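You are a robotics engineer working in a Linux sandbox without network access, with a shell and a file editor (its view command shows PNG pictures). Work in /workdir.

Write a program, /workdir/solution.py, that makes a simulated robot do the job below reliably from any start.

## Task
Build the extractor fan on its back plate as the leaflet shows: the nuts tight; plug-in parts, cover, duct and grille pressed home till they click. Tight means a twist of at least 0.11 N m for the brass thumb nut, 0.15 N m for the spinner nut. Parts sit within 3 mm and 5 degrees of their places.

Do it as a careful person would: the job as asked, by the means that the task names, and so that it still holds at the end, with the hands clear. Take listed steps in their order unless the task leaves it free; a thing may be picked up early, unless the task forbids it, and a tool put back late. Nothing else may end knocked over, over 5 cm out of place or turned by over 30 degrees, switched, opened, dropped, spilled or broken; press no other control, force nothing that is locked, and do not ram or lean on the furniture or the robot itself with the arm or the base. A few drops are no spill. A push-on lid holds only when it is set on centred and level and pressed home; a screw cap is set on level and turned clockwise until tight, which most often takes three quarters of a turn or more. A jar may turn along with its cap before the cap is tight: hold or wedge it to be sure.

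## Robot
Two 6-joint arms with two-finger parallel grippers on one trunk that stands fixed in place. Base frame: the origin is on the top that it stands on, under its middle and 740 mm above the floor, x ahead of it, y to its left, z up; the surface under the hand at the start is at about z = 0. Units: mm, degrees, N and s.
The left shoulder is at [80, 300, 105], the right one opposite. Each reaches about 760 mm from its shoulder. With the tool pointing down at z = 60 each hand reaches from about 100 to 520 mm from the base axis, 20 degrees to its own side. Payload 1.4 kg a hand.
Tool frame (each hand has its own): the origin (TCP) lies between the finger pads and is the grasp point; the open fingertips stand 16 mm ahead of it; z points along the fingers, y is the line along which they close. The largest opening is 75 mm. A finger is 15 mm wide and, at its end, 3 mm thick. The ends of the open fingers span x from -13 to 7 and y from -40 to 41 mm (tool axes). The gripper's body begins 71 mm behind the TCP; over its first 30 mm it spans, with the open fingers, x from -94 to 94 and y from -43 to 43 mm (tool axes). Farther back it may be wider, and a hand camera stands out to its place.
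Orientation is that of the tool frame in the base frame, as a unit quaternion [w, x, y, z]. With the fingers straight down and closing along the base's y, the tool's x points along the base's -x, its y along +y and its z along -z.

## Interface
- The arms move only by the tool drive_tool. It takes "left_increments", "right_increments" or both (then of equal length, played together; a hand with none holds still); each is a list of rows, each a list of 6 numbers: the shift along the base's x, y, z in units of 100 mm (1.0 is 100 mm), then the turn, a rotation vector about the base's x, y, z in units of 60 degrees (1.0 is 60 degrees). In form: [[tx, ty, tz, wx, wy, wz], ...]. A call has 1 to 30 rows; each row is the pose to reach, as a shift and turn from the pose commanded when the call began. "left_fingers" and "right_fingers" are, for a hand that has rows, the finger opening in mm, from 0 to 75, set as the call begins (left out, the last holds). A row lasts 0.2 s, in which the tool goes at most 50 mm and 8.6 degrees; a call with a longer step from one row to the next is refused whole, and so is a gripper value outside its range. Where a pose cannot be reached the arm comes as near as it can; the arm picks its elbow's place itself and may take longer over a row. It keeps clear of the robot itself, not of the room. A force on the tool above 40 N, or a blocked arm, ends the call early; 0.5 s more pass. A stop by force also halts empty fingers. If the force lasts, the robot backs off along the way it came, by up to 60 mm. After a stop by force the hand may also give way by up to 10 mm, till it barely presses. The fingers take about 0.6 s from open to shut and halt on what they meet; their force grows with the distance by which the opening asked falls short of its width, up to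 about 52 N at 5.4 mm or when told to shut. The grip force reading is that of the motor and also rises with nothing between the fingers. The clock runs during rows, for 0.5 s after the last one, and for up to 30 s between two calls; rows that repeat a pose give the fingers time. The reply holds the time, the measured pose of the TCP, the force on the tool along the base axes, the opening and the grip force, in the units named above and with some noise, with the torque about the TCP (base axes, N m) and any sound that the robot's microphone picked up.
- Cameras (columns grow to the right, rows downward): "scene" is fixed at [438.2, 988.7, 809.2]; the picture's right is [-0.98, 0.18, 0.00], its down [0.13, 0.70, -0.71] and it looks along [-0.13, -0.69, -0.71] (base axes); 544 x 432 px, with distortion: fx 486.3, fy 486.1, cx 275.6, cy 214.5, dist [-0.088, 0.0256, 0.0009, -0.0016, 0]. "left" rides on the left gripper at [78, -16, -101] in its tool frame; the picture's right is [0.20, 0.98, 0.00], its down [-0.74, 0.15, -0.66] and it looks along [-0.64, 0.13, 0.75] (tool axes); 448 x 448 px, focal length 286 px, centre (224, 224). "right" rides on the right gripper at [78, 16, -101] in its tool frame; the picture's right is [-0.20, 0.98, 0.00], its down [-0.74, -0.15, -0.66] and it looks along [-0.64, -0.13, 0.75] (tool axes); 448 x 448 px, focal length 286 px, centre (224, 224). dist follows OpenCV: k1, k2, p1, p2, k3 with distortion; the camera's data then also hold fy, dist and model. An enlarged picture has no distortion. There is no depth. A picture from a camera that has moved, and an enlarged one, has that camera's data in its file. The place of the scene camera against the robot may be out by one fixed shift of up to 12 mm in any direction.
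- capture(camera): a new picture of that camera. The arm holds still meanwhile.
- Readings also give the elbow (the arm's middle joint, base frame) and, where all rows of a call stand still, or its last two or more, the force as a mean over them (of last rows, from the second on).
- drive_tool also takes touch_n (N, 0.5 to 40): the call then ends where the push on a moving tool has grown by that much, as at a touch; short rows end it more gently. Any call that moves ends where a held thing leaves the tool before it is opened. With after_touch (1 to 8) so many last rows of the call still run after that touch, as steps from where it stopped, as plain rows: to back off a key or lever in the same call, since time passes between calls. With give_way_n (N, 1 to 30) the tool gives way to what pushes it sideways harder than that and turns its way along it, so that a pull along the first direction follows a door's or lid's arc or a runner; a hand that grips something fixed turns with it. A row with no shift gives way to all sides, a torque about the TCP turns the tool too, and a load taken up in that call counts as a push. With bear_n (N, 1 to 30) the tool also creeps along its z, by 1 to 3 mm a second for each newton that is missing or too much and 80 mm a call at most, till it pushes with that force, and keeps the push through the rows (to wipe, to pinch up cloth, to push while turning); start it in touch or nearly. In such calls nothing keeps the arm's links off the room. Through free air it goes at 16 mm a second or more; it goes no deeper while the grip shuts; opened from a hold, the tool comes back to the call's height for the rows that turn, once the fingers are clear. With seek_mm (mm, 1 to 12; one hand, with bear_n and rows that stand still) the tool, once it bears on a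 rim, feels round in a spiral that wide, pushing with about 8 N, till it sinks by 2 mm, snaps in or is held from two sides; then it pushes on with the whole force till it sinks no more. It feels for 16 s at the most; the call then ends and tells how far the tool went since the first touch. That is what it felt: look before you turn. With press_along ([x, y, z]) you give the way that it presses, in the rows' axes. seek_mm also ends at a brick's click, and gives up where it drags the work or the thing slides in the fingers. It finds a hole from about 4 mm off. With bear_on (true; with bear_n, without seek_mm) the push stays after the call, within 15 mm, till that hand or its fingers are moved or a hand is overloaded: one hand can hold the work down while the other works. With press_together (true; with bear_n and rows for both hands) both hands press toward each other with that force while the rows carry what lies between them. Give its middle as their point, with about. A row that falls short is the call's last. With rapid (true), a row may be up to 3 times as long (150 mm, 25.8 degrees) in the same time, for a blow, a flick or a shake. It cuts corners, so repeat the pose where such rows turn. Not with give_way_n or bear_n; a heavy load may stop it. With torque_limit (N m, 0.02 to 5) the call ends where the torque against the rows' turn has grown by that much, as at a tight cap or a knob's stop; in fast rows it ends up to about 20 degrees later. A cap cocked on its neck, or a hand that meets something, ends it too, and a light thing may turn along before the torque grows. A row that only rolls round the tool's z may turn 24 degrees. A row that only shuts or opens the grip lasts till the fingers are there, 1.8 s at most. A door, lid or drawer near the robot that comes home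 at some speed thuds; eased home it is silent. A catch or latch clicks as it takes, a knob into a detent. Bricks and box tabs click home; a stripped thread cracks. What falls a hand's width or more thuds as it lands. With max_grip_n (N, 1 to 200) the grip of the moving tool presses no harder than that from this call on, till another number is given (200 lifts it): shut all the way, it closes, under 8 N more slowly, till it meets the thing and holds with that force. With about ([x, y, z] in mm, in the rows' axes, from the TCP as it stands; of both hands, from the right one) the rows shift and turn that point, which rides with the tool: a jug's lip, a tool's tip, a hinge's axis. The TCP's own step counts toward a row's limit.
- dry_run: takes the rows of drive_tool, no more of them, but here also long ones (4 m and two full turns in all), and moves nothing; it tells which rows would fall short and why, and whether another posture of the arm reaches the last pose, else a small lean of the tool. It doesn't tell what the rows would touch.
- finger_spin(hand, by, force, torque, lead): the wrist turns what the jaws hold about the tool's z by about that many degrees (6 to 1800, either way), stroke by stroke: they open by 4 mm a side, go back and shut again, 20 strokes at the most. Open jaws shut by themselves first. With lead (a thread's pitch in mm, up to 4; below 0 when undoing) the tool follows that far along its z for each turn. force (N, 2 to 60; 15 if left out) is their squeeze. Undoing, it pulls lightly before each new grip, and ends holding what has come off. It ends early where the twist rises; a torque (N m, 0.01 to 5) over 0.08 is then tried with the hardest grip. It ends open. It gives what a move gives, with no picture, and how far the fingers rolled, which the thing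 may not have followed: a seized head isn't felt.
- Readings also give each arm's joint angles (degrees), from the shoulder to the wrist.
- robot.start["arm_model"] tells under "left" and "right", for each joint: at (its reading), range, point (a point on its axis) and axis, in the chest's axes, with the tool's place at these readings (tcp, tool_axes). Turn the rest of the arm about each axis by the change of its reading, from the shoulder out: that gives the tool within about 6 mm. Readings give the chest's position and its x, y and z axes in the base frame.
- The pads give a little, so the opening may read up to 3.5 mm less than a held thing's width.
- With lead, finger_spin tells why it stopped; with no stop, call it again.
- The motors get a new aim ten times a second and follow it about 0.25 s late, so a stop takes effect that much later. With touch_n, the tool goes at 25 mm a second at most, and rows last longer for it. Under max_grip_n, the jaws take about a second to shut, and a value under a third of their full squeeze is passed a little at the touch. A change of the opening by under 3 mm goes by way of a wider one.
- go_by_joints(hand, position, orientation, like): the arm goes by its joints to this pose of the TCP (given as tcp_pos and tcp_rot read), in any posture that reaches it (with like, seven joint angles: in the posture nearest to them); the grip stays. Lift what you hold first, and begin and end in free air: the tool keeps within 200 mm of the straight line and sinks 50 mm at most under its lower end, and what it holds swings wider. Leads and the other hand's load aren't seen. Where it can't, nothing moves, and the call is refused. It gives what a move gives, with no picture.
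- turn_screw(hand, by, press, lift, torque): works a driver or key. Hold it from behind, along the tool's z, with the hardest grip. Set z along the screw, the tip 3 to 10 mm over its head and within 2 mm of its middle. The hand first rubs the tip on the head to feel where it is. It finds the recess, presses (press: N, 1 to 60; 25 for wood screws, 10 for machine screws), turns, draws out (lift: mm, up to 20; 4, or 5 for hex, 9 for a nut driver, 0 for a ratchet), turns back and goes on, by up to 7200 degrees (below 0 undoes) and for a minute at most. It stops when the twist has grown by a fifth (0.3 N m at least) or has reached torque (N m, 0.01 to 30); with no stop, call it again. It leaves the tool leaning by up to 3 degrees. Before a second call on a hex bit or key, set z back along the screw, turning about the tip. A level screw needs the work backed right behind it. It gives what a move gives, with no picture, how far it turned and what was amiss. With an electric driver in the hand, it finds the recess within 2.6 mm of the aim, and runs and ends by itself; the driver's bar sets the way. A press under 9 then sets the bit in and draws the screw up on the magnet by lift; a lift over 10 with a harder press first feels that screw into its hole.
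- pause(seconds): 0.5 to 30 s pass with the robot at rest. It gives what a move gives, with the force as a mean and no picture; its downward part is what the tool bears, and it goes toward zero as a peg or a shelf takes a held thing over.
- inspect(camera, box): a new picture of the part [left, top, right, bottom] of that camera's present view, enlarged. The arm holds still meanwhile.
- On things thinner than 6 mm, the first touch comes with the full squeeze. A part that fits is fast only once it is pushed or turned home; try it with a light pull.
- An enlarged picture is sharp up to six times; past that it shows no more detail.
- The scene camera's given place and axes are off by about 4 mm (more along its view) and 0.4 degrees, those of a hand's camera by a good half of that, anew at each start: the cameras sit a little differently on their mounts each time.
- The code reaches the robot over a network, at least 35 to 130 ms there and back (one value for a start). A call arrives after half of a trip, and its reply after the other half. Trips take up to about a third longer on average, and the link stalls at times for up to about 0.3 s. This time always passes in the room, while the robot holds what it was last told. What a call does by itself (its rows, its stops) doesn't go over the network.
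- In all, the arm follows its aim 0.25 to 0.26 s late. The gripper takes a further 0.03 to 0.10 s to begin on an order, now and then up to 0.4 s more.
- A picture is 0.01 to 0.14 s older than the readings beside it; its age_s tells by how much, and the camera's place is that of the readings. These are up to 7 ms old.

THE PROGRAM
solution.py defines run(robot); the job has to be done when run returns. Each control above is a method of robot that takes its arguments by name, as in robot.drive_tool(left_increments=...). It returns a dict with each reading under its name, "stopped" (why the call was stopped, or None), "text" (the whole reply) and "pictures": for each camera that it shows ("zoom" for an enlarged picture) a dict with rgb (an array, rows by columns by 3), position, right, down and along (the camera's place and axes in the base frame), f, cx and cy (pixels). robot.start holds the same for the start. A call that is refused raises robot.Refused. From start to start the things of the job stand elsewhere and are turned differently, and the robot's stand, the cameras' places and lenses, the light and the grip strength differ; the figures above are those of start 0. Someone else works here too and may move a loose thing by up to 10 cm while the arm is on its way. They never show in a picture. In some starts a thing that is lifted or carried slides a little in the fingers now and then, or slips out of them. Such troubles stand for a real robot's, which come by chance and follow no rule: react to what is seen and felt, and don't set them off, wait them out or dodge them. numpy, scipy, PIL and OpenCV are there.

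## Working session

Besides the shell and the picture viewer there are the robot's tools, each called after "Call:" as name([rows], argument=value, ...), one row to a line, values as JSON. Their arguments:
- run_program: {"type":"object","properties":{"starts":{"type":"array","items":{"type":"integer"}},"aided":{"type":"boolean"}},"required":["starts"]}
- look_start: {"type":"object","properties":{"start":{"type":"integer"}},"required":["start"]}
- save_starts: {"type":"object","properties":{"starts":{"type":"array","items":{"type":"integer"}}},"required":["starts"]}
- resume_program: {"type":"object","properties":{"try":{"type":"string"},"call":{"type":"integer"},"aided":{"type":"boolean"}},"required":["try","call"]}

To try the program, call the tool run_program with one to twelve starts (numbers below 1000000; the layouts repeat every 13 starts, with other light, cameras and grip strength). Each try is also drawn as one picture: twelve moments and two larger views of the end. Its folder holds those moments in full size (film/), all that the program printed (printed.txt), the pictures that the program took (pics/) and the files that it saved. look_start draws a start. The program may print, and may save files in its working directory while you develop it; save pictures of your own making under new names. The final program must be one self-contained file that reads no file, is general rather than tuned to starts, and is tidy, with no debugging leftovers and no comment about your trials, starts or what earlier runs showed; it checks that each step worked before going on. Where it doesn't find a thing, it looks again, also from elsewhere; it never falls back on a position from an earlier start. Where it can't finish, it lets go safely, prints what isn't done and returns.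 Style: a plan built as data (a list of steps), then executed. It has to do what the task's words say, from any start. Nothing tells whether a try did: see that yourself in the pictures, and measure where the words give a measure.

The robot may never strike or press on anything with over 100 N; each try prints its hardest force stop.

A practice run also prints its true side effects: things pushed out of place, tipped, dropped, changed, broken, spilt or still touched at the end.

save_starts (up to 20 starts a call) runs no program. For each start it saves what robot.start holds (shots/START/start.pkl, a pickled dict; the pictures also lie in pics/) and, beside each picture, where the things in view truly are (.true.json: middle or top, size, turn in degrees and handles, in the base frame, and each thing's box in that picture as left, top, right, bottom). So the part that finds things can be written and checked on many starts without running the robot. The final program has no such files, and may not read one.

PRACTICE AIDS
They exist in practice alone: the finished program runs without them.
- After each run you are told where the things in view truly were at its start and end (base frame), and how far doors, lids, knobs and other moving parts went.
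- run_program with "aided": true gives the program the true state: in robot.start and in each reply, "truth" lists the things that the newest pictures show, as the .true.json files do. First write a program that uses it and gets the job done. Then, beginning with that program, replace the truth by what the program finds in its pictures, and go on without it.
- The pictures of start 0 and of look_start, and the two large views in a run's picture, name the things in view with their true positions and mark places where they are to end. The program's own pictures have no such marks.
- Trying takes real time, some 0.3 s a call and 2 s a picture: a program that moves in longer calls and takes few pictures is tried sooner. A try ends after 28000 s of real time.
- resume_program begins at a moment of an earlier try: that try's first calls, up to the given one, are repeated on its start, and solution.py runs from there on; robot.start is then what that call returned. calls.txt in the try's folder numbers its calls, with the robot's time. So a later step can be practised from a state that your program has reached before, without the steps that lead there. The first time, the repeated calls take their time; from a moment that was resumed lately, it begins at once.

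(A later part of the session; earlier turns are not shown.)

```bash
cd /workdir; cat src/e_arm.py src/f_gauge.py src/g_room.py
```

```text
# ---------------------------------------------------------------------------------------------- arms

LIMITS = np.array([[-148, 173], [-88, 118], [20, 175], [-88, 88], [2, 178], [-118, 118]], float)
UPPER_ARM, FOREARM, FOREARM_ANGLE, WRIST_DROP = 264.0, np.hypot(245, 60), np.degrees(np.arctan2(245, 60)), 74.0
WRIST_TO_TCP = np.array([44.0, 0.0, 166.26])
PARKED = np.array([-10.0, -12, 105, 80, 90, 0])
WIDE_F, WIDE_SIZE = 286.0, 448
MOUNTS = {"left": twist([78.18, -16.14, -99.42, -34.37, -27.98, 74.69]),
          "right": twist([78.18, 16.12, -99.92, -29.53, -36.18, 96.82])}

# Friction leaves each joint this far short of its aim. A pulse, a one-row jerk of the aim, moves it by
# PULSE_GAIN times what the pulse has beyond PULSE_START (backward, forward).
FRICTION = np.array([0.45, 1.1, 0.75, 0.7, 0.65, 0.5])
STIFFNESS = np.array([80, 80, 80, 10, 10, 10]) * 1000 * np.radians(1)  # N mm for a degree of lag
PULSE_START = np.array([[0.65, 0.65], [2.2, 2.0], [1.55, 1.07], [1.1, 1.1], [1.0, 1.0], [0.9, 0.9]])
PULSE_GAIN = np.array([0.3, 0.55, 0.55, 0.36, 0.38, 0.38])

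# What readings leave out: the joints' offsets, the sag of joints 2 to 5 under weight, the shift and lean of the
# arm's foot, and a twist of the camera's mount.
FLAW_MEAN = np.r_[0, 0, 0, 0, 0, 0, 0.45, 1.0, 2.4, 4.5, 0, 0, 0, 0, -0.7, 0, 0, 0, 0, 0, 0]
FLAW_SPREAD = np.r_[0.4, 0.5, 0.7, 3, 1, 2, 0.15, 0.4, 1.2, 2, 15, 5, 3, 0.8, 0.8, 2, 2, 2, 0.15, 0.15, 0.15]


def upright(degrees):
    """The direction in the arm's plane, as (outward, upward), that leans by so much from the vertical."""
    a = np.radians(degrees)
    return np.array([np.sin(a), np.cos(a)])


def room_of(q):
    """How far each joint is from its limits; a nearly straight elbow has little reach to give."""
    return np.minimum((q - LIMITS[:, 0]) / (1, 1, 5, 1, 1, 1), LIMITS[:, 1] - q)


def legal(q):
    return np.clip(q, LIMITS[:, 0] + 0.3, LIMITS[:, 1] - 0.3)


class Chain:
    """The geometry of one arm with its flaws: where the hand truly is at given readings of the joints."""

    def __init__(self, name, flaws=0 * FLAW_MEAN):
        self.name, self.flaws = name, flaws
        self.side = 1 if name == "left" else -1
        self.foot = twist(np.r_[flaws[10:15], 0] + (60, 300 * self.side, 0, 0, 0, 0))
        self.base = self.foot[:3, 3]
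        self.mount = MOUNTS[name] @ twist(flaws[15:])

    def bones(self, q):
        """Shoulder, elbow, wrist joint and wrist middle in the arm's plane, and the hand's turn against that plane."""
        pitch = q[1] + q[2] + q[3] - 180
        points = np.cumsum([(20, 105), UPPER_ARM * upright(q[1]), FOREARM * upright(q[1] + q[2] - 90 + FOREARM_ANGLE),
                            -WRIST_DROP * upright(pitch)], 0)
        return points, turn(Y * pitch) @ turn(X * self.side * (q[4] - 90)) @ turn(Z * self.side * q[5]) @ DOWN

    def slack(self, q):
        """By how much the joints truly stand beyond their readings."""
        points, R = self.bones(q)
        shoulder, elbow, joint, middle = points[:, 0]
        hand = middle + 60 * R[0, 2]
        loads = [0, elbow + 1.3 * joint + 0.9 * hand - 3.2 * shoulder, 1.3 * joint + 0.9 * hand - 2.2 * elbow,
                 0.9 * hand + 0.4 * middle - 1.3 * joint, -54 * self.side * R[1, 2], 0]
        return self.flaws[:6] + np.r_[0, self.flaws[6:10], 0] * loads / 1000

    def skeleton(self, q):
        """The true points of the joints, and the true pose of the tool."""
        q = q + self.slack(q)
        points, R = self.bones(q)
        swing = self.foot[:3, :3] @ turn(-Z * self.side * q[0])
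        points = self.base + points @ swing[:, ::2].T
        return points, pose(points[-1] + swing @ R @ WRIST_TO_TCP, swing @ R)

    def tool(self, q):
        return self.skeleton(q)[1]

    def camera(self, q):
        return self.tool(q) @ self.mount

    def jacobian(self, q, point=np.zeros(3)):
        """The shift and turn of a point of the tool for one degree of each joint."""
        here = self.tool(q) @ pose(point)
        return np.stack([gap(here, self.tool(q + 0.01 * d) @ pose(point)) * 100 for d in np.eye(6)], 1)

    def solve(self, T, margin=2.0):
        """The joint readings that bring the tool to T, or None if they would come within margin of a limit."""
        T = inverse(self.foot) @ T
        middle = T[:3, 3] - T[:3, :3] @ WRIST_TO_TCP
        azimuth = np.degrees(np.arctan2(middle[1], middle[0]))
        M = turn(-Z * azimuth) @ T[:3, :3] @ DOWN
        pitch, lean, roll = np.degrees([np.arctan2(M[0, 2], M[2, 2]), -np.arcsin(np.clip(M[1, 2], -1, 1)),
                                        np.arctan2(M[1, 0], M[1, 1])])
        span = np.array([norm(middle[:2]) - 20, middle[2] - 105]) + WRIST_DROP * upright(pitch)
        length = norm(span)
        if not 40 < length < UPPER_ARM + FOREARM:
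            return None
        direction = np.degrees(np.arctan2(*span))
        upper, fore = (np.degrees(np.arccos((length ** 2 + a * a - b * b) / (2 * a * length)))
                       for a, b in ((UPPER_ARM, FOREARM), (FOREARM, UPPER_ARM)))
        q2, q3 = direction - upper, upper + fore + 90 - FOREARM_ANGLE
        true = np.array([-self.side * azimuth, q2, q3, pitch + 180 - q2 - q3, 90 + self.side * lean, self.side * roll])
        q = true - self.slack(true - self.slack(true - self.flaws[:6]))
        return q if room_of(q).min() > margin else None


class Arm:
    """Moves one arm by joint angles, and makes up for the friction in its joints."""

    def __init__(self, robot, name):
        self.robot, self.name = robot, name
        self.ideal, self.chain = Chain(name), Chain(name, FLAW_MEAN)
        self.pulse_start = PULSE_START.copy()
        self.held = self.hold = None
        self.clicks = 0
        self.note(robot.start)
        self.home = self.aim = self.sent = self.q
        self.aim_known = False

    def note(self, reply):
        """Takes in the readings; the finer reading of the tool's place sharpens those of the joints."""
        self.reply = reply
        q = np.delete(reply[f"{self.name}_joint angles"], 2)
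        J = self.ideal.jacobian(q)[:3]
        miss = np.array(reply[f"{self.name}_tcp_pos"]) - self.ideal.tool(q)[:3, 3]
        self.q = q + J.T @ np.linalg.solve(J @ J.T + 4 * np.eye(3), miss)
        self.opening = reply[f"{self.name}_grip_width"]
        self.clicks += any(line.startswith("heard") and ("snap" in line or "click" in line) for line in reply["text"].splitlines())
        return reply

    @property
    def tool(self):
        return self.chain.tool(self.q)

    @property
    def camera(self):
        return self.chain.camera(self.q)

    def picture(self, box=None):
        if box is None:
            return View(self.robot.capture(camera=self.name)["pictures"][self.name])
        return View(self.robot.inspect(camera=self.name, box=box)["pictures"]["zoom"])

    def sag(self, q):
        """How far the weight of the held part bends the joints."""
        return self.strain(self.held.kind.weight * Z, self.held.body().middle, q) if self.held else 0

    def drive(self, aims, fingers=None, **options):
        """Plays joint aims as rows, with more rows where a step is too long. Gives the reason of an early stop, or None."""
        corners, orders = [self.sent] + [legal(q + self.sag(q)) for q in aims], []
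        for a, b in zip(corners, corners[1:]):
            step = gap(self.ideal.tool(a), self.ideal.tool(b)) / (3 if options.get("rapid") else 1)
            orders += list(np.linspace(a, b, int(max(norm(step[:3]) / 48, norm(step[3:]) / 8.3)) + 2)[1:])
        if fingers is not None:
            options[f"{self.name}_fingers"] = float(np.clip(fingers, 0, 75))
        for first in range(0, len(orders), 30):
            origin = self.ideal.tool(self.sent)
            rows = [gap(origin, self.ideal.tool(q)) / np.repeat([100, 60], 3) for q in orders[first:first + 30]]
            reply = self.note(self.robot.drive_tool(**{f"{self.name}_increments": np.round(rows, 6).tolist()}, **options))
            if reply["stopped"]:
                self.lose_aim()
                return reply["stopped"]
            self.sent = orders[first + len(rows) - 1]
            self.aim = self.sent - self.sag(self.sent)
            if "out of reach" in reply["text"]:
                self.lose_aim()
                self.anchor()
        return None

    def lose_aim(self):
        self.aim, self.sent, self.aim_known = self.q, self.q, False

    def anchor(self):
        """Makes the aim known again after a call that changed it by itself."""
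        if not self.aim_known:
            q = legal(self.q)
            T = self.ideal.tool(q)
            with suppress(self.robot.Refused):
                self.note(self.robot.go_by_joints(
                    hand=self.name, position=T[:3, 3].tolist(), like=np.insert(q, 2, 0).tolist(),
                    orientation=np.roll(Rotation.from_matrix(T[:3, :3]).as_quat(), 1).tolist()))
                self.aim, self.sent, self.aim_known = q, q, True

    def rows_along(self, path, speed, spin=5.0):
        """Aims that follow a path of joint angles, easing in and out, by at most speed mm and spin degrees a row."""
        path = np.array(path)
        poses = [self.ideal.tool(q) for q in path]
        steps = np.array([gap(A, B) for A, B in zip(poses, poses[1:])])
        effort = np.maximum(norm(steps[:, :3]) / speed, norm(steps[:, 3:]) / min(spin, speed / 3))
        effort = np.r_[0, np.cumsum(np.maximum(effort, abs(np.diff(path, axis=0)).max(1) / (spin + 2)) + 1e-9)]
        count = int(effort[-1] + 3.2)
        ramp = np.minimum(np.arange(count) + 0.7, count - np.arange(count) - 0.5).clip(0, 2.5)
        times = np.r_[0, np.cumsum(ramp)] / ramp.sum() * effort[-1]
        aims = np.stack([np.interp(times, effort, joint) for joint in path.T], 1)
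        lead = FRICTION * np.clip(np.diff(aims, axis=0) / 0.02, -1, 1)
        return list(aims[1:] + lead)

    def follow(self, path, speed=36.0, **options):
        rows = self.rows_along([self.q, *path], speed)
        return self.drive(rows + [rows[-1]] * 2 + [path[-1]], **options)

    def pulse(self, step):
        """Moves the joints by a small step, and learns how hard a pulse each one needs."""
        before, joints, way = self.q, np.arange(6), (step > 0).astype(int)
        size = self.pulse_start[joints, way] + np.minimum(abs(step) / PULSE_GAIN, 2.2)
        self.drive([before + np.sign(step) * size, before + np.clip(step, -0.8, 0.8)])
        short = (np.minimum(abs(step), 2.2 * PULSE_GAIN) - np.sign(step) * (self.q - before)) * (step != 0)
        self.pulse_start[joints, way] += 0.4 * np.clip(short / PULSE_GAIN, -0.6, 0.6)
        self.pulse_start = np.clip(self.pulse_start, 0.5 * PULSE_START, 1.5 * PULSE_START)

    def line(self, goal):
        """Joint angles along the straight way of the tool to a goal, or None if a part of it is out of reach."""
        start = self.tool
        step = gap(start, goal)
        shares = np.linspace(0, 1, int(max(norm(step[:3]) / 6, norm(step[3:]) / 4)) + 2)[1:]
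        path = [self.chain.solve(between(start, goal, share), -1.0) for share in shares]
        return None if any(q is None for q in path) else path

    def trim(self, goal, point, within, lean=0.6, turn_within=0.3, above=0.0):
        """Brings a point of the tool to where it is at the goal pose, by pulses.

        The shoulder joint, which moves the tool up and down, is left short so that the point stays about `above`
        mm higher. The wrist does the fine work. Gives the angle of the shoulder at which the goal is reached.
        """
        J = self.chain.jacobian(self.q, point)
        weights = np.array([20, 20, 20, 1, 1, 0.5 / turn_within])
        errors = []
        for _ in range(14):
            error = gap(self.tool @ pose(point), goal @ pose(point))
            errors.append(norm(error[:3] + above * Z))
            for joints in ([1, 3, 4, 5], [0, 1, 3, 4, 5], [1, 2, 3, 4, 5], [0, 1, 2, 3, 4, 5]):
                step = np.zeros(6)
                step[joints] = np.linalg.lstsq(J[:, joints] * weights[:, None], error * weights, rcond=None)[0]
                if norm((error - J @ step)[3:5]) < lean and room_of(self.q + step).min() > 0.8:
                    break
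            shoulder = self.q[1] + step[1]
            step[1] += above / J[2, 1]
            sideways = norm(J[:2].T) * abs(step)
            needed = (sideways > 0.6 * within) | (abs(step) > [9, 9, 9, 9, 9, turn_within])
            needed[1] = abs(step[1] * J[2, 1]) > max(1.0, 0.45 * above)
            if not needed[[1, 5]].any() and norm(J[:2] @ (step * (np.arange(6) != 1))) < within or not needed.any():
                break
            if len(errors) > 4 and min(errors[-4:]) > max(2.5, 0.8 * errors[-5]):
                break
            self.pulse(step * needed)
        return shoulder

    def lower(self, shoulder):
        """Goes the last few mm by the shoulder joint alone, while friction holds the others where they are."""
        only = np.eye(6)[1]
        step = shoulder - self.q[1]
        if abs(step) > 1.0:
            lead = 0.55 * np.sign(step) * FRICTION[1]
            self.drive([self.q + only * (share * step + lead) for share in (0.4, 0.7, 0.9, 1, 1)] + [self.q + only * step])
        else:
            self.pulse(only * step)

    def strain(self, force, point, q=None):
        """How far beyond the joints their aims must lie for a point of the tool to push with a force."""
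        return np.degrees(self.chain.jacobian(self.q if q is None else q, point)[:3].T @ force) / STIFFNESS

    def push(self, goal, force, point, rows=8):
        """Goes for some joint angles while the push of a point of the tool grows to a force."""
        strain = self.strain(force, point)
        step = goal - self.q + strain + FRICTION * np.clip((goal - self.q + strain) / 0.3, -1, 1)
        shares = np.r_[np.linspace(0, 1, rows + 1)[1:], 1, 1]
        return self.drive([self.aim + share * (self.q + step - self.aim) for share in shares])

    def relax(self):
        """Takes the strain out of the joints."""
        self.drive([self.aim + share * (self.q - self.aim) for share in (0.3, 0.6, 0.85, 1)])

    def rest(self, seconds):
        self.note(self.robot.pause(seconds=seconds))

    def grip(self, opening, rows=3, **options):
        return self.drive([self.aim] * rows, fingers=opening, **options)


# ---------------------------------------------------------------------------------------------- calibration

@dataclass
class Sighting:
    """A camera's pose in the plate's frame, as fitted to a picture taken at the joint readings q."""
    arm: Arm
    q: np.ndarray
    camera: np.ndarray
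    spread: np.ndarray
    match: float


def hand_body(camera, mount, opening):
    return Body(hand_model(round(opening)), camera @ inverse(mount), unsure=True)


def plate_guesses(view, camera):
    """Poses of the plate that pairs of red and yellow patches suggest."""
    def middles(hue):
        outlines = [view.spot(camera, p, SOCKET_TOP - 2)[:, :2] for p in patches(view.hues[hue], 15)]
        return [np.array(cv2.minAreaRect(o.astype(np.float32))[0]) for o in outlines]

    guesses = []
    for red in middles("red"):
        for yellow in middles("yellow"):
            if 30 < norm(yellow - red) < 52:
                yaw = np.degrees(np.arctan2(*(yellow - red)[::-1])) - 90
                guesses.append(standing(*red, yaw) @ standing(-SOCKET_X, 0))
    return guesses


def acquire_plate(view, camera, mount, opening, expected=None):
    """The camera's pose in the plate's frame, found from a rough pose. Gives None if the plate is not seen."""
    plate, tries = [Body(PLATE, np.eye(4))], []
    for guess in plate_guesses(view, camera) + ([] if expected is None else [expected]):
        for yaw in (0, -4, 4, -8, 8):
            rough = standing(SOCKET_X, 0, yaw) @ standing(-SOCKET_X, 0) @ inverse(guess) @ camera
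            edges = expected_edges(view, rough, plate, [hand_body(rough, mount, opening)])
            if len(edges.points) > 150:
                shift, merit = best_shift(edges, rough, 12)
                tries.append((merit, rough @ pose(R=turn(np.degrees([shift[1], -shift[0], 0]) / view.f))))
    for _, rough in sorted(tries, key=lambda t: -t[0])[:3]:
        result = fit([view], rough, plate, [hand_body(rough, mount, opening)], np.eye(4), [20, 20, 20, 4, 4, 4],
                     [10, 7, 5, 3, 2, 1])
        if result.match > 0.7 and result.count > 150:
            return inverse(result.move) @ rough, result
    return None


class Gauge:
    """Finds the flaws of both arms, and the pose of the plate, from all sightings of the plate."""

    NOISE = np.array([0.4, 0.4, 0.25, 0.05, 0.05, 0.07])

    def __init__(self, arms):
        self.arms, self.sightings, self.plate = arms, [], None
        self.mounts = {arm: (FLAW_MEAN[15:], FLAW_SPREAD[15:]) for arm in arms}

    def misses(self, state):
        to_plate = inverse(standing(*state[:3]))
        chains = {arm: Chain(arm.name, flaws) for arm, flaws in zip(self.arms, state[3:].reshape(len(self.arms), -1))}
        misses = [(chain.flaws - np.r_[FLAW_MEAN[:15], self.mounts[arm][0]]) / np.r_[FLAW_SPREAD[:15], self.mounts[arm][1]]
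                  for arm, chain in chains.items()]
        misses += [(chain.tool(arm.home)[:3, 3] - arm.ideal.tool(arm.home)[:3, 3]) / 3 for arm, chain in chains.items()]
        misses += [twist_of(to_plate @ chains[s.arm].camera(s.q) @ inverse(s.camera)) / np.hypot(s.spread, self.NOISE)
                   for s in self.sightings]
        return np.concatenate(misses)

    def solve(self):
        if self.plate is None:
            first = self.sightings[0]
            self.plate = first.arm.chain.camera(first.q) @ inverse(first.camera)
        state = np.concatenate([self.plate[:2, 3], [yaw_of(self.plate)]] + [arm.chain.flaws for arm in self.arms])
        state = adjust(self.misses, state, 3)
        self.plate = standing(*state[:3])
        for arm, flaws in zip(self.arms, state[3:].reshape(len(self.arms), -1)):
            arm.chain = Chain(arm.name, flaws)
        return state


# ---------------------------------------------------------------------------------------------- free space

TRAVEL_HEIGHT, TRAVEL_MARGIN = 105.0, 25.0
ARM_GUARD = 20.0  # The robot will not bring its arms nearer to each other than this.


def arm_balls(chain, q):
    """Balls (x, y, z, radius) that cover the arm behind the hand: the camera and wrist first, the upper arm last."""
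    (shoulder, elbow, joint, middle), T = chain.skeleton(q)
    aside = -16 * chain.side
    hand = carry(T, [(84, aside, -108), (50, aside, -118), (18, aside, -122), (-44, 0, -120)])
    links = [a + (b - a) * share for a, b in ((joint, elbow), (elbow, shoulder)) for share in (0, 0.2, 0.4, 0.6, 0.8)]
    return np.c_[np.vstack([hand, middle, links]), [22, 16, 16, 48, 42, 42, 36, 36, 36, 42, 50, 42, 38, 38, 42]]


def distance_to(bodies, points, radii=0.0, limit=40.0):
    """The least distance, up to limit, between some balls and some bodies."""
    radii = np.broadcast_to(radii, len(points))
    low, high = points.min(0) - radii.max(), points.max(0) + radii.max()
    for body in bodies:
        model, middle = body.model, body.middle
        if norm(middle - np.clip(middle, low, high)) < model.reach + limit:
            own = (points - body.T[:3, 3]) @ body.T[:3, :3]
            to_box = norm(own - np.clip(own, model.low, model.high))
            near = to_box - radii < limit
            if near.any():
                apart = model.distance(own[near])
                limit = min(limit, (np.where(to_box[near] > 0, np.maximum(apart, to_box[near]), apart) - radii[near]).min())
    return limit


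@dataclass
class Space:
    """What one arm must keep clear of, with its fingers at some opening and a load (a body in the tool's frame)."""
    arm: Arm
    bodies: list
    other_arm: np.ndarray
    opening: float
    load: Body = None

    def points(self, T):
        cloud = hand_model(round(self.opening)).cloud
        return carry(T, cloud if self.load is None else np.vstack([cloud, carry(self.load.T, self.load.model.cloud)]))

    def measure(self, q):
        """The clearance from all things, the height of the hand's or the load's lowest point, and the tool's place."""
        T, balls = self.arm.chain.tool(q), arm_balls(self.arm.chain, q)
        points = self.points(T)
        behind_fingers = np.flatnonzero(hand_model(round(self.opening)).cloud[:, 2] < -40)
        clear = min(distance_to(self.bodies, points), distance_to(self.bodies, balls[:10, :3], balls[:10, 3]),
                    (balls[:10, 2] - balls[:10, 3]).min() - 4, points[behind_fingers, 2].min() - 4)
        coarse = np.c_[points[::12], np.full(len(points[::12]), 8.0)]
        for one, other in ((np.vstack([coarse, balls]), self.other_arm), (np.vstack([coarse, balls[:4]]), balls[11:])):
            clear = min(clear, (norm(one[:, None, :3] - other[:, :3]) - one[:, 3:] - other[:, 3]).min())
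        return clear, points[:, 2].min(), T[:3, 3]

    def free(self, q, margin=TRAVEL_MARGIN, height=TRAVEL_MARGIN):
        if q is None:
            return False
        clear, low, _ = self.measure(q)
        return clear >= margin and low >= height

    def raised(self, q, height, reach=np.inf):
        """Joint angles that lift everything held to the height, drawn in to reach, with as little tilt as will do."""
        T = self.arm.chain.tool(q)
        out = (T[:3, 3] - T[:3, :3] @ WRIST_TO_TCP - self.arm.chain.base) * (1, 1, 0)
        T = shifted(T, -unit(out) * max(0, norm(out) - reach))
        for tilt in range(0, 61, 6):
            tilted = pose(T[:3, 3], turn(np.cross(unit(out), Z) * tilt) @ T[:3, :3])
            lifted = self.arm.chain.solve(shifted(tilted, Z * max(0, height - self.points(tilted)[:, 2].min())))
            if lifted is not None:
                return lifted
        return q

    def detours(self, start, goal):
        """Corners through which a path may run, the plainest first."""
        def drawn_back(q):
            further = self.arm.chain.solve(self.arm.chain.tool(q) @ pose(-45 * Z))
            return [q] if further is None else [q, further]

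        yield []
        for height, reach in ((120, np.inf), (160, np.inf), (130, 330), (220, np.inf), (190, 270), (300, 330)):
            for leave, come in product(drawn_back(start), drawn_back(goal)):
                first, last = self.raised(leave, height, reach), self.raised(come, height, reach)
                for middle in ([], [np.r_[first[:4], last[4:]]], [np.r_[last[:4], first[4:]]]):
                    yield [leave, first, *middle, last, come]
                yield [leave, self.raised(leave, 120), first, last, self.raised(come, 120), come]

    def route(self, start, goal):
        """A path of joint angles that runs high and clear of everything, with less margin if need be; or None."""
        ends, known = [self.measure(q) for q in (start, goal)], {}

        def leeway(q):
            """The share of the wanted clearance that a posture has; less is wanted near the two ends."""
            key = q.round(2).tobytes()
            if key not in known:
                clear, low, at = self.measure(q)
                wanted = min(TRAVEL_MARGIN, *(c - 3 + 0.12 * norm(at - p) for c, _, p in ends))
                high = min(TRAVEL_HEIGHT, *(h - 12 + 0.6 * norm((at - p)[:2]) for _, h, p in ends))
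                known[key] = (low >= high) * (1.0 if clear >= wanted else clear / max(wanted, 3))
            return known[key]

        for share in (1.0, 0.7, 0.45):
            for via in self.detours(start, goal):
                corners = [start, *via, goal]
                path = [q for a, b in zip(corners, corners[1:]) if a is not b
                        for q in np.linspace(a, b, int(abs(b - a).max() / 3) + 2)[1:]]
                if all(leeway(q) >= share for q in path[::4] + path):
                    return path or [goal]
        return None
```

```bash
cd /workdir; cat src/h_grips.py src/i_bench.py
```

```text
# ---------------------------------------------------------------------------------------------- grips

@dataclass
class Hold:
    """A place to grip a part: where the fingertips' middle goes, the way they close (an azimuth) and the width.

    Fingers that come askew by some degrees turn the part by so much as they shut. A curved wall settles in the
    middle of the pads, which lies some mm `aside` of their tips.
    """
    at: tuple
    azimuth: float
    width: float
    cost: float = 0.0
    skew: float = 0.0
    aside: float = 0.0


def all_round(height, width):
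    return [Hold((0, 0, height), azimuth, width) for azimuth in range(0, 360, 12)]


def across_box(height, along_x, along_y):
    return [Hold((0, 0, height), azimuth, along_y if azimuth % 180 else along_x) for azimuth in range(0, 360, 90)]


@dataclass(eq=False)
class Kind:
    """A kind of part, with its weight in N. It looks the same after a turn by `period` degrees (0: any turn)."""
    name: str
    count: int
    weight: float
    period: float
    hues: tuple
    holds: list

    @property
    def model(self):
        return MODELS[self.name]

    @cached_property
    def bulk(self):
        """The side of a square that is about as large as the part looks."""
        grid = np.mgrid[-120:120:1.0, -120:120:1.0].reshape(2, -1).T
        eye = 3000 * unit(np.array([1.0, 0.5, 1.6]))
        rays = unit(grid @ np.linalg.svd(eye[None])[2][1:] - eye)
        return np.sqrt((cast([Body(self.model, np.eye(4))], eye, rays)[2] >= 0).sum())


KINDS = {kind.name: kind for kind in (
    Kind("grommet", 3, 0.0, 0, ("black", "grey"), all_round(2.5, 16)),
    Kind("motor", 1, 1.5, 120, ("black", "grey", "wood"), all_round(18, 42)),
    Kind("thumb nut", 3, 0.2, 0, ("yellow", "wood"), all_round(13, 17)),
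    Kind("damp sensor", 1, 0.1, 180, ("black", "grey"), across_box(12, 20, 18)),
    Kind("timer", 1, 0.1, 180, ("red",), across_box(14, 28, 16)),
    Kind("capacitor", 1, 0.1, 0, ("yellow", "wood"), all_round(15, 18)),
    Kind("cover", 1, 0.5, 180, ("grey",), [Hold((0, y, 33 if skew else 20), azimuth, 44, abs(y) / 3 + abs(skew), skew)
                                           for y, azimuth, skew in product(range(-48, 49, 12), (0, 180), (0, -12, 12, -24, 24))]),
    Kind("impeller", 1, 0.4, 60, ("blue",), all_round(19.5, 38.5)),
    Kind("spinner nut", 1, 0.1, 0, ("grey",), all_round(3, 26)),
    Kind("duct", 1, 1.2, 0, ("grey",), [Hold(61 * heading(azimuth) + 64 * Z, azimuth + flip, 3, aside=-5)
                                        for azimuth in range(0, 360, 12) for flip in (0, 180)]),
    Kind("grille", 1, 0.5, 0, ("grey",), all_round(12.5, 34.5)))}


@dataclass(eq=False)
class Part:
    """A part and its pose: in the base frame when loose, the tool's when held, and the plate's when fitted."""
    kind: Kind
    T: np.ndarray
    merit: float = 0.0

    def body(self, frame=np.eye(4), unsure=False):
        return Body(self.kind.model, frame @ self.T, unsure)


def backed(T, by):
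    return T @ pose((0, 0, -by))


@dataclass(eq=False)
class Grip:
    """The tool's pose in a part's frame, and how far back along the fingers its approach begins."""
    kind: Kind
    T: np.ndarray
    tilt: float
    width: float
    back: float
    cost: float
    askew: np.ndarray

    @property
    def opening(self):
        return round(np.clip(self.width + 16 + abs(yaw_of(self.askew)), 32, 75))

    def on(self, T, back=0.0):
        """The pose of the open hand at a part that stands at T, or so far back along the fingers."""
        return backed(T @ self.askew @ self.T, back)

    @cached_property
    def fits(self):
        """Whether the open hand is clear of the part itself."""
        hand, T = hand_model(self.opening), self.on(np.eye(4))
        return min(self.kind.model.distance(carry(T, hand.cloud)).min(),
                   hand.distance(carry(inverse(T), self.kind.model.cloud)).min()) > 1.2


TILTS = (0, 8, -8, 15, -15, 24, -24, 31, -31, 38, -38, 44, -44, 50, -50, -56, -62)


@lru_cache(None)
def grips_of(kind):
    """The grips of a kind of part, the upright ones first. A grip is tilted about the line along which it closes."""
    grips = []
    for hold in kind.holds:
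        for tilt in TILTS:
            R = turn(Z * (hold.azimuth - 90)) @ turn(Y * tilt) @ DOWN
            tcp = np.array(hold.at, float) - R @ (hold.aside, 0, TIP - 4)
            tcp[2] += hold.at[2] - min((tcp + R @ (x, 0, TIP))[2] for x in (FINGER[0][1], 7))
            back = min(kind.model.high[2] - hold.at[2] + 15, 38) / -R[2, 2]
            askew = pose(hold.at, turn(Z * hold.skew)) @ inverse(pose(hold.at))
            grips.append(Grip(kind, pose(tcp, R), tilt, hold.width, back, abs(tilt) + hold.cost, askew))
    return sorted(grips, key=lambda grip: grip.cost)


# ---------------------------------------------------------------------------------------------- bench

# Where the leaflet, and where any part, may stand as long as it has not been found.
FAR_SIDE = Body(Model([block((365, 1000), (-800, 800), (0, 300), GREY, step=99)]), np.eye(4))
LOW_AIR = Body(Model([block((-300, 1000), (-800, 800), (0, 95), GREY, step=99)]), np.eye(4))
CELLS = np.array([(x, y, 10.0) for x in range(-30, 781, 30) for y in range(-480, 721, 30)])


def around(point, spread):
    """A weight for each cell that falls off with the distance from a point."""
    return np.exp(-0.5 * (norm((CELLS - point)[:, :2]) / spread) ** 2)


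class Trouble(Exception):
    """A step did not work out."""


class Bench:
    """What is known of the table and the things on it, and the moves between them."""

    def __init__(self, robot):
        self.robot = robot
        self.arms = self.left, self.right = Arm(robot, "left"), Arm(robot, "right")
        self.gauge = Gauge(self.arms)
        self.plate = self.work = self.leaflet = None
        self.loose, self.fitted = [], []
        self.unknown, self.unseen = [FAR_SIDE, LOW_AIR], np.ones(len(CELLS))

    def fixtures(self):
        bodies = [Body(MAST, np.eye(4), True)] + [Body(ARM_FOOT, pose(arm.ideal.base), True) for arm in self.arms]
        return bodies + ([] if self.leaflet is None else [Body(LEAFLET, self.leaflet, True)])

    def assembly(self, unsure=False):
        if self.plate is None:
            return []
        return [Body(PLATE, self.plate, unsure)] + [part.body(self.plate, unsure) for part in self.fitted]

    def scenery(self, but=(), unsure=False):
        return self.fixtures() + self.assembly(unsure) + [part.body(unsure=unsure) for part in self.loose if part not in but]

    def other(self, arm):
        return self.right if arm is self.left else self.left

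    def space(self, arm, opening=None, but=(), loaded=True):
        other = self.other(arm)
        return Space(arm, self.scenery(but) + self.unknown, arm_balls(other.chain, other.q) + (0, 0, 0, ARM_GUARD),
                     arm.opening if opening is None else opening, arm.held.body() if loaded and arm.held else None)

    def way(self, arm, goal, fingers=0):
        """A clear path to some joint angles, by way of the parked posture if need be; or None."""
        space = self.space(arm, max(arm.opening, fingers))
        path = space.route(arm.q, goal)
        if path is None:
            legs = space.route(arm.q, PARKED), space.route(PARKED, goal)
            path = None if None in legs else legs[0] + legs[1]
        return path

    def check_hold(self, arm):
        """Makes sure that the held part is still between the fingers."""
        if arm.held and arm.opening < 1.2:
            name, arm.held = arm.held.kind.name, None
            self.unseen = np.maximum(self.unseen, 3 * around(arm.tool[:3, 3], 80))
            raise Trouble(f"the {name} has slipped out of the fingers")

    def check_move(self, arm, stopped):
        if stopped:
            arm.rest(1.0)
        self.check_hold(arm)
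        if stopped:
            raise Trouble(f"the {arm.name} arm was stopped: {stopped}")

    def travel(self, arm, goal, fingers=None):
        """Moves an arm through free air to some joint angles."""
        path = None if goal is None else self.way(arm, goal, fingers or 0)
        if path is None:
            raise Trouble(f"the {arm.name} arm has no clear way")
        arm.anchor()
        self.check_move(arm, arm.follow(path, fingers=fingers))

    def slide(self, arm, goal, speed=12.0):
        """Moves the tool straight to a pose."""
        path = arm.line(goal)
        if path is None:
            raise Trouble(f"the {arm.name} arm cannot reach")
        self.check_move(arm, arm.follow(path, speed))

    def close_view(self, arm, points, least=75):
        """An enlarged picture of some points."""
        pixels = WIDE_F * (lambda p: p[:, :2] / np.maximum(p[:, 2:], 1))(carry(inverse(arm.camera), points)) + WIDE_SIZE / 2
        side = np.clip(np.ptp(pixels, axis=0).max() + 24, least, WIDE_SIZE)
        corner = np.clip((pixels.min(0) + pixels.max(0) - side) / 2, 0, WIDE_SIZE - side)
        return arm.picture([int(v) for v in (*corner, *(corner.astype(int) + int(side)))])

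    def hand(self, arm):
        return Body(hand_model(round(arm.opening)), arm.tool, unsure=True)

    def park(self, arm):
        if abs(PARKED - arm.q).max() > 5:
            self.travel(arm, PARKED)
```

```bash
cd /workdir; cat src/j_survey.py
```

```text
# ---------------------------------------------------------------------------------------------- finding things

LEAFLET_FACE = np.array([(x, -96.5 + 151.5 * s, 265 * s) for x in range(-205, 206, 10) for s in np.linspace(0.01, 0.99, 30)])
LIKELY, SURE = 0.3, 0.5


@dataclass(eq=False)
class Look:
    """A wide picture of the table, with the posture of the robot as it was taken."""
    arm: Arm
    q: np.ndarray
    opening: float
    balls: np.ndarray
    view: View = None

    @property
    def camera(self):
        return self.arm.chain.camera(self.q)

    @property
    def hand(self):
        return Body(hand_model(round(self.opening)), self.arm.chain.tool(self.q), unsure=True)

    def hidden(self, bodies, rays):
        """For rays from the camera, whether the robot or one of the bodies is in the way."""
        eye = self.camera[:3, 3]
        to_balls = self.balls[:, :3] - eye
        along = rays @ to_balls.T
        return ((cast([self.hand] + bodies, eye, rays)[2] >= 0)
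                | ((along > 0) & (norm(to_balls) ** 2 - along ** 2 < (self.balls[:, 3] + 8) ** 2)).any(1))

    def sees(self, point, bodies):
        """Whether a point is in plain sight."""
        local = carry(inverse(self.camera), point)
        return norm(local[:2]) < 0.72 * local[2] and not self.hidden(bodies, unit(point - self.camera[:3, 3])[None])[0]

    def shows(self, bodies):
        """How well each cell of the table is shown."""
        shown = clearness(self.camera)
        near = np.flatnonzero(shown)
        shown[near] *= np.where(self.hidden(bodies, unit(CELLS[near] - self.camera[:3, 3])), 0.1, 1)
        return shown

    def unexplained(self, bodies):
        """A mask of the pixels that show neither the robot nor one of the bodies."""
        grid = np.mgrid[1.5:WIDE_SIZE:4, 1.5:WIDE_SIZE:4].T
        hidden = self.hidden(bodies, self.view.rays(grid.reshape(-1, 2)) @ self.camera[:3, :3].T).reshape(grid.shape[:2])
        return cv2.dilate(np.kron(hidden, np.ones((4, 4))), np.ones((7, 7))) == 0

    def evidence(self, hues, unexplained):
        """A picture that is 1 where one of some hues shows, -1 where the bare table shows, and 0 elsewhere."""
        masks = self.view.hues
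        return (sum(masks[hue] for hue in hues) - masks["table"].astype(int)).astype(np.float32) * unexplained

    def bare(self, body, unexplained):
        """The share of a body in whose place the picture shows the bare table."""
        local = carry(inverse(self.camera) @ body.T, body.model.cloud)
        pixels = self.view.project(local)
        pixels = pixels[self.view.holds(pixels) & (local[:, 2] > 20)].round().astype(int)
        size = 2 * int(5 * self.view.f / norm(local.mean(0))) + 3
        table = cv2.erode(self.view.hues["table"].astype(np.uint8), np.ones((size, size))) & unexplained
        return table[pixels[:, 1], pixels[:, 0]].sum() / len(local)

    def overlap(self, body, evidence, reach):
        """Slides a body's shape over the evidence by up to reach pixels. Gives the best agreement, and the body there."""
        view, camera = self.view, self.camera
        local = carry(inverse(camera) @ body.T, body.model.corners)
        pixels = view.project(local).clip(-40, WIDE_SIZE + 40)
        step = max(1.0, np.ptp(pixels, axis=0).max() / 40)
        pad, size = int(reach / step), (np.ptp(pixels, axis=0) / step).astype(int) + 10
        grid = pixels.min(0) + step * (np.mgrid[-pad:size[0] + pad, -pad:size[1] + pad].T - 4)
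        own = grid[pad:pad + size[1], pad:pad + size[0]]
        inside = cast([body], camera[:3, 3], view.rays(own.reshape(-1, 2)) @ camera[:3, :3].T)[2].reshape(size[::-1]) >= 0
        if local[:, 2].min() < 20 or not inside.any():
            return 0.0, body
        near, far = (cv2.dilate(inside.astype(np.float32), np.ones((n, n))) for n in (3, 7))
        shape = inside / inside.sum() - (far - near) / max((far - near).sum(), 1)
        scores = cv2.matchTemplate((view.sample(grid, evidence) * view.holds(grid)).astype(np.float32),
                                   shape.astype(np.float32), cv2.TM_CCORR)
        _, score, _, best = cv2.minMaxLoc(scores)
        at = view.project(carry(inverse(camera), body.middle)) + step * (np.array(best) - pad)
        return score / 2, body.moved(pose(view.spot(camera, at, body.middle[2]) - body.middle))

    def trial(self, kind, rest, seed, evidence, reach, others):
        """The part that best explains the evidence around a pixel, lying in some way."""
        at = self.view.spot(self.camera, seed, carry(rest, kind.model.middle)[2])
        period = kind.period if rest[2, 2] > 0.5 else 360
        yaws = np.linspace(0, period, max(6, int(period * kind.model.reach / 700)) if period else 1, endpoint=False)
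        bodies = [Body(kind.model, standing(*at[:2], yaw) @ rest) for yaw in yaws]
        score, body = max((self.overlap(body, evidence, reach) for body in bodies), key=lambda option: option[0])
        if score < 0.3:
            return None
        body = self.overlap(body, evidence, 6)[1]
        result = fit([self.view], self.camera, [body], [self.hand] + others, pose(body.middle), [6, 6, 1, 0.2, 0.2, 12], [5, 3, 2, 1])
        T = result.move @ body.T @ inverse(rest)
        score = self.overlap(body.moved(result.move), evidence, 0)[0]
        nearness = min(1, 1.1 - norm(at - self.camera[:3, 3]) / 2500)
        return Part(kind, standing(*T[:2, 3], yaw_of(T)) @ rest, score * result.match * nearness)

    def parts(self, kinds, others, unexplained):
        """Parts of some kinds that may be in this picture besides the other bodies."""
        camera = self.camera
        for kind in kinds:
            evidence = self.evidence(kind.hues, unexplained)
            for patch in patches(cv2.morphologyEx((evidence > 0).astype(np.uint8), cv2.MORPH_OPEN, np.ones((2, 2))), 25):
                spots = self.view.spot(camera, patch, kind.model.middle[2])
                near = (norm(spots - camera[:3, 3]) < 620) & (abs(spots - CELLS.mean(0)) < np.ptp(CELLS, axis=0) / 2 + 40).all(1)
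                if near.sum() < 25:
                    continue
                width = self.view.f * kind.bulk / np.median(carry(inverse(camera), spots[near])[:, 2])
                if not 0.3 < near.sum() / width ** 2 < (5 if kind.bulk < 40 else 20):
                    continue
                reach = max(width / 2, 10)
                tiles = np.unique((patch[near] - patch[near].min(0)) // int(3.5 * reach), axis=0, return_inverse=True)[1].ravel()
                for tile in np.flatnonzero(np.bincount(tiles) > 0.25 * width ** 2):
                    part = self.trial(kind, np.eye(4), patch[near][tiles == tile].mean(0), evidence, reach, others)
                    if part:
                        yield part

    def leaflets(self):
        """Poses of the leaflet that the straight borders of the bare table suggest."""
        view, camera = self.view, self.camera
        table = cv2.morphologyEx(view.hues["table"].astype(np.uint8), cv2.MORPH_OPEN, np.ones((5, 5)))
        for contour in cv2.findContours(table, cv2.RETR_LIST, cv2.CHAIN_APPROX_NONE)[0]:
            corners = cv2.approxPolyDP(contour, 2.5, True)[:, 0]
            for ends in zip(corners, np.roll(corners, -1, 0)):
                a, b = sorted(view.spot(camera, np.array(ends), 0), key=lambda p: -np.arctan2(*(p - camera[:3, 3])[1::-1]))
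                if norm(ends[0] - ends[1]) > 35 and 50 < norm(b - a) < 470 and view.holds(np.mean(ends, 0), 5):
                    for corner, x in ((a, -210), (b, 210)):
                        yield standing(*corner[:2], np.degrees(np.arctan2(*(b - a)[1::-1]))) @ standing(-x, 96.5)

    def printed(self, others, leaflets):
        """For each pose of the leaflet, how much of its face shows print rather than a plain surface or the table."""
        blue = tone(self.view.smooth[..., 2])
        busy = cv2.blur(abs(blue - cv2.blur(blue, (7, 7))), (15, 15)) > 0.03
        evidence = np.where(self.view.hues["table"], -2, np.where(busy, 1, -0.5)) * self.unexplained(others)
        local = np.array([carry(inverse(self.camera) @ T, LEAFLET_FACE) for T in leaflets])
        pixels = self.view.project(local)
        return (self.view.sample(pixels, evidence.astype(np.float32)) * self.view.holds(pixels) * (local[..., 2] > 20)).mean(1)


def gaze(chain, target, yaw, pitch, lean, distance):
    """Joint angles at which the camera sees a target from a distance, in the part of its picture above the fingers."""
    out = target - chain.base
    R = turn(Z * np.degrees(np.arctan2(out[1], out[0]))) @ turn(-Y * pitch) @ turn(X * lean) @ turn(Z * yaw) @ DOWN
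    return chain.solve(pose(target - R @ carry(chain.mount, distance * unit(np.array([0, -0.45, 1.0]))), R), 4.0)


@lru_cache(None)
def lookouts(name):
    """Postures from which an arm can look over the table, and how well each one shows each cell."""
    chain, postures, shown = Chain(name, FLAW_MEAN), [], []
    for azimuth, r, z, tilt, yaw in product(range(-75, 91, 15), (200, 270, 350, 430), (160, 240), (0, 15, 30, 45), (-100, -50, 0, 50, 100)):
        azimuth *= -chain.side
        q = chain.solve(pose(chain.base + r * heading(azimuth) + z * Z, turn(Z * azimuth) @ turn(-Y * tilt) @ turn(Z * yaw) @ DOWN), 5.0)
        if q is not None:
            postures.append(q)
            shown.append(clearness(chain.camera(q)))
    return np.array(postures), np.array(shown)


def clearness(camera):
    """How well a hand's camera shows each cell of the table: near, from above, and clear of the fingers."""
    local = carry(inverse(camera), CELLS)
    u, v = (local[:, :2] / np.maximum(local[:, 2:], 1)).T
    steep = (camera[2, 3] - CELLS[:, 2]) / norm(local)
    return ((abs(u) < 0.7) & (v > -0.7) & (v < 0.75 * abs(u) - 0.1) & (v < 0.35)) * np.clip(
        np.minimum((640 - norm(local)) / 340, (steep - 0.35) / 0.3), 0, 1)


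class Surveyor(Bench):
    """Finds the things on the table, and the flaws of the arms."""

    def __init__(self, robot):
        super().__init__(robot)
        self.looks = []

    def outlook(self, arm, q, opening):
        other = self.other(arm)
        return Look(arm, q, opening, np.vstack([arm_balls(other.chain, other.q), arm_balls(arm.chain, q)[10:]]))

    def look(self, arm):
        look = replace(self.outlook(arm, arm.q, arm.opening), view=arm.picture())
        self.looks.append(look)
        self.unseen *= 1 - 0.85 * look.shows(self.scenery())
        return look

    def interest(self):
        """How much each cell is worth a look: where a part may be, and most where one has been seen badly."""
        reach = np.min([norm(CELLS - arm.chain.base) for arm in self.arms], 0)
        chance = np.clip((780 - reach) / 100, 0, 1)
        if self.plate is not None:
            chance *= 0.1 + around(self.plate[:3, 3], 300)
        taken = self.scenery(but=[part for part in self.loose if part.merit < SURE])
        chance *= np.min([body.model.distance(carry(inverse(body.T), CELLS - 6 * Z)) for body in taken], 0) > 8
        return self.unseen * (chance + sum(150 * (1 - part.merit) ** 4 * around(part.T[:3, 3], 25) for part in self.loose))

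    def look_around(self, interest, arms):
        """Looks from the free posture that shows most of the cells of interest and has not been used lately."""
        options = []
        for arm in arms:
            postures, shown = lookouts(arm.name)
            ease = 1 / (1 + abs(postures - arm.q).max(1) / 300)
            for look in self.looks:
                ease *= (look.arm is not arm) | (abs(postures - look.q).max(1) > 20)
            space = self.space(arm)
            for k in islice((k for k in np.argsort(-ease * (shown @ interest)) if space.free(postures[k], 30, 100)), 25):
                options.append((ease[k] * self.outlook(arm, postures[k], 10).shows(self.scenery()) @ interest, arm, postures[k]))
        for _, arm, q in sorted(options, key=lambda option: -option[0]):
            if self.way(arm, q):
                self.travel(arm, q, None if arm.held else 10)
                return self.look(arm)
        raise Trouble("there is no place to look from")

    def lacking(self, kind):
        """How many parts of a kind are neither fitted, nor held, nor seen well."""
        sure = [part for part in self.loose if part.merit >= SURE] + self.fitted + [arm.held for arm in self.arms if arm.held]
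        return kind.count - sum(part.kind is kind for part in sure)

    def notice(self, look):
        """Brings the list of loose parts up to date with a look."""
        others = self.fixtures() + self.assembly(True) + [arm.held.body(arm.tool, True) for arm in self.arms if arm.held]
        unexplained, eye = look.unexplained(others), look.camera[:3, 3]
        for part in self.loose:
            bare = look.bare(part.body(), unexplained)
            if part.merit >= SURE > part.merit * (1 - bare) ** 2:
                self.unseen = np.maximum(self.unseen, 3 * around(part.T[:3, 3], 70))
            part.merit *= (1 - bare) ** 2
        kinds = [kind for kind in KINDS.values() if sum(part.kind is kind for part in self.fitted) < kind.count]
        old, self.loose = self.loose, []
        for part in sorted(old + list(look.parts(kinds, others, unexplained)), key=lambda part: -part.merit):
            body, better = part.body(), [other.body() for other in self.loose]
            if part.merit < LIKELY or distance_to(better, carry(body.T, body.model.cloud)) < 0:
                continue
            if part in old or part.merit > 0.7 or cast(better, eye, unit(body.middle - eye)[None])[2][0] < 0:
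                self.loose.append(part)

    def measure_loose(self, arm, part, span):
        """Fits a loose part to a close picture, beginning from several turns of it. Gives its pose and the fit."""
        model, camera = part.kind.model, arm.camera
        view = self.close_view(arm, carry(part.T, np.vstack([model.corners + span * d for d in (X, -X, Y, -Y)])))
        others = [self.hand(arm)] + self.scenery(but=[part], unsure=True)
        best = part.T, Fit(np.eye(4), 0, 0, np.ones(6))
        for yaw in part.kind.period * np.arange(0, 1, 1 / 6 if part.kind.period else 1):
            body = Body(model, standing(*part.T[:2, 3], yaw) @ standing(*-part.T[:2, 3]) @ part.T)
            body = body.moved(slid_across(view, camera, [body], others, body.middle, span))
            result = fit([view], camera, [body], others, pose(body.middle), [5, 5, 3, 0.3, 0.3, 6], [3, 2, 1.2, 0.8])
            if result.match > best[1].match + 0.02:
                best = result.move @ body.T, result
        return best

    def look_closer(self, look):
        """Takes enlarged pictures of the doubtful parts that the newest look shows."""
        for part in self.loose:
            if part.merit < SURE and self.lacking(part.kind) > 0 and look.sees(part.body().middle, self.scenery(but=[part])):
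                T, found = self.measure_loose(look.arm, part, 12)
                if found.match > 0.62:
                    part.T, part.merit = standing(*T[:2, 3], yaw_of(T)), found.match
                else:
                    part.merit *= 0.8

    def search(self, wanted, tries):
        """Looks around, so many times at the most, for as long as something is wanted."""
        for _ in range(tries):
            if not wanted():
                break
            look = self.look_around(self.interest(), self.arms)
            self.notice(look)
            self.look_closer(look)

    def find(self, kind):
        """The loose parts of a kind, the one that was seen best first."""
        def found():
            return sorted((part for part in self.loose if part.kind is kind and part.merit >= SURE), key=lambda part: -part.merit)

        self.search(lambda: not found(), 30)
        if not found():
            raise Trouble(f"no {kind.name} is to be seen")
        return found()

    def find_leaflet(self):
        """Puts the leaflet where all looks so far agree with it best, if they show enough of it."""
        self.leaflet = None
        leaflets = [T for look in self.looks for T in look.leaflets() if 450 < T[0, 3] < 950]
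        if leaflets:
            merits = sum(look.printed(self.scenery(unsure=True), leaflets) for look in self.looks)
            if merits.max() > 1.0:
                self.leaflet = leaflets[merits.argmax()]

    def sight_plate(self, look):
        """Adds a picture to those that gauge its arm, if it shows the plate."""
        found = acquire_plate(look.view, look.camera, look.arm.chain.mount, look.opening, self.gauge.plate)
        if found:
            self.gauge.sightings.append(Sighting(look.arm, look.q, found[0], found[1].spread, found[1].match))
            self.gauge.solve()
            self.plate = self.gauge.plate

    def calibrate(self, arm, wanted):
        """Looks at the plate from postures that differ as much as they can."""
        space, target = self.space(arm), carry(self.plate, (25, 0, DECK))
        options = [gaze(arm.chain, target, *how) for how in product((0, -35, 35, -70, 70, -100, 100), (0, 15, 30, 45), (0, -20, 20), (220, 280, 340))]
        options = [q for q in options if space.free(q, 30, 60) and unit(arm.chain.camera(q)[:3, 3] - target)[2] > 0.55]
        for _ in range(wanted + 5):
            taken = [s.q for s in self.gauge.sightings if s.arm is arm]
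            if len(taken) >= wanted or not options:
                break
            novelty = [min(norm((q - old) * (1, 1, 1, 1, 1.5, 0.5)) for old in taken or [arm.q]) for q in options]
            q = options.pop(np.argmax(novelty))
            if self.way(arm, q):
                self.travel(arm, q)
                self.sight_plate(self.look(arm))

    def survey(self):
        """Finds the plate, the leaflet and the parts, keeping out of the room that has not been seen yet."""
        for arm in self.arms:
            arm.anchor()
            arm.follow([self.space(arm).raised(arm.q, 140, 300), PARKED], fingers=10)
        for _ in range(25):
            if self.plate is None:
                self.sight_plate(self.look_around(self.interest() * (0.2 + around(400 * X, 200)), self.arms))
        if self.plate is None:
            raise Trouble("the back plate is not to be seen")
        for arm in self.arms:
            self.park(self.other(arm))
            self.calibrate(arm, 3)
        for _ in range(8):
            self.find_leaflet()
            if self.leaflet is not None:
                break
            self.look_around(self.interest() * (CELLS[:, 0] > 450), self.arms)
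        self.unknown = [LOW_AIR]
        for arm, views in ((self.right, 5), (self.left, 6)):
            self.park(self.other(arm))
            self.calibrate(arm, views)
        self.find_leaflet()
        for look in self.looks:
            self.notice(look)
        self.unseen = np.prod([1 - 0.85 * look.shows(self.scenery()) for look in self.looks], 0)
        self.looks = deque(self.looks, 12)
        self.search(lambda: any(self.lacking(kind) > 0 for kind in KINDS.values()), 20)
        self.unknown = []
```

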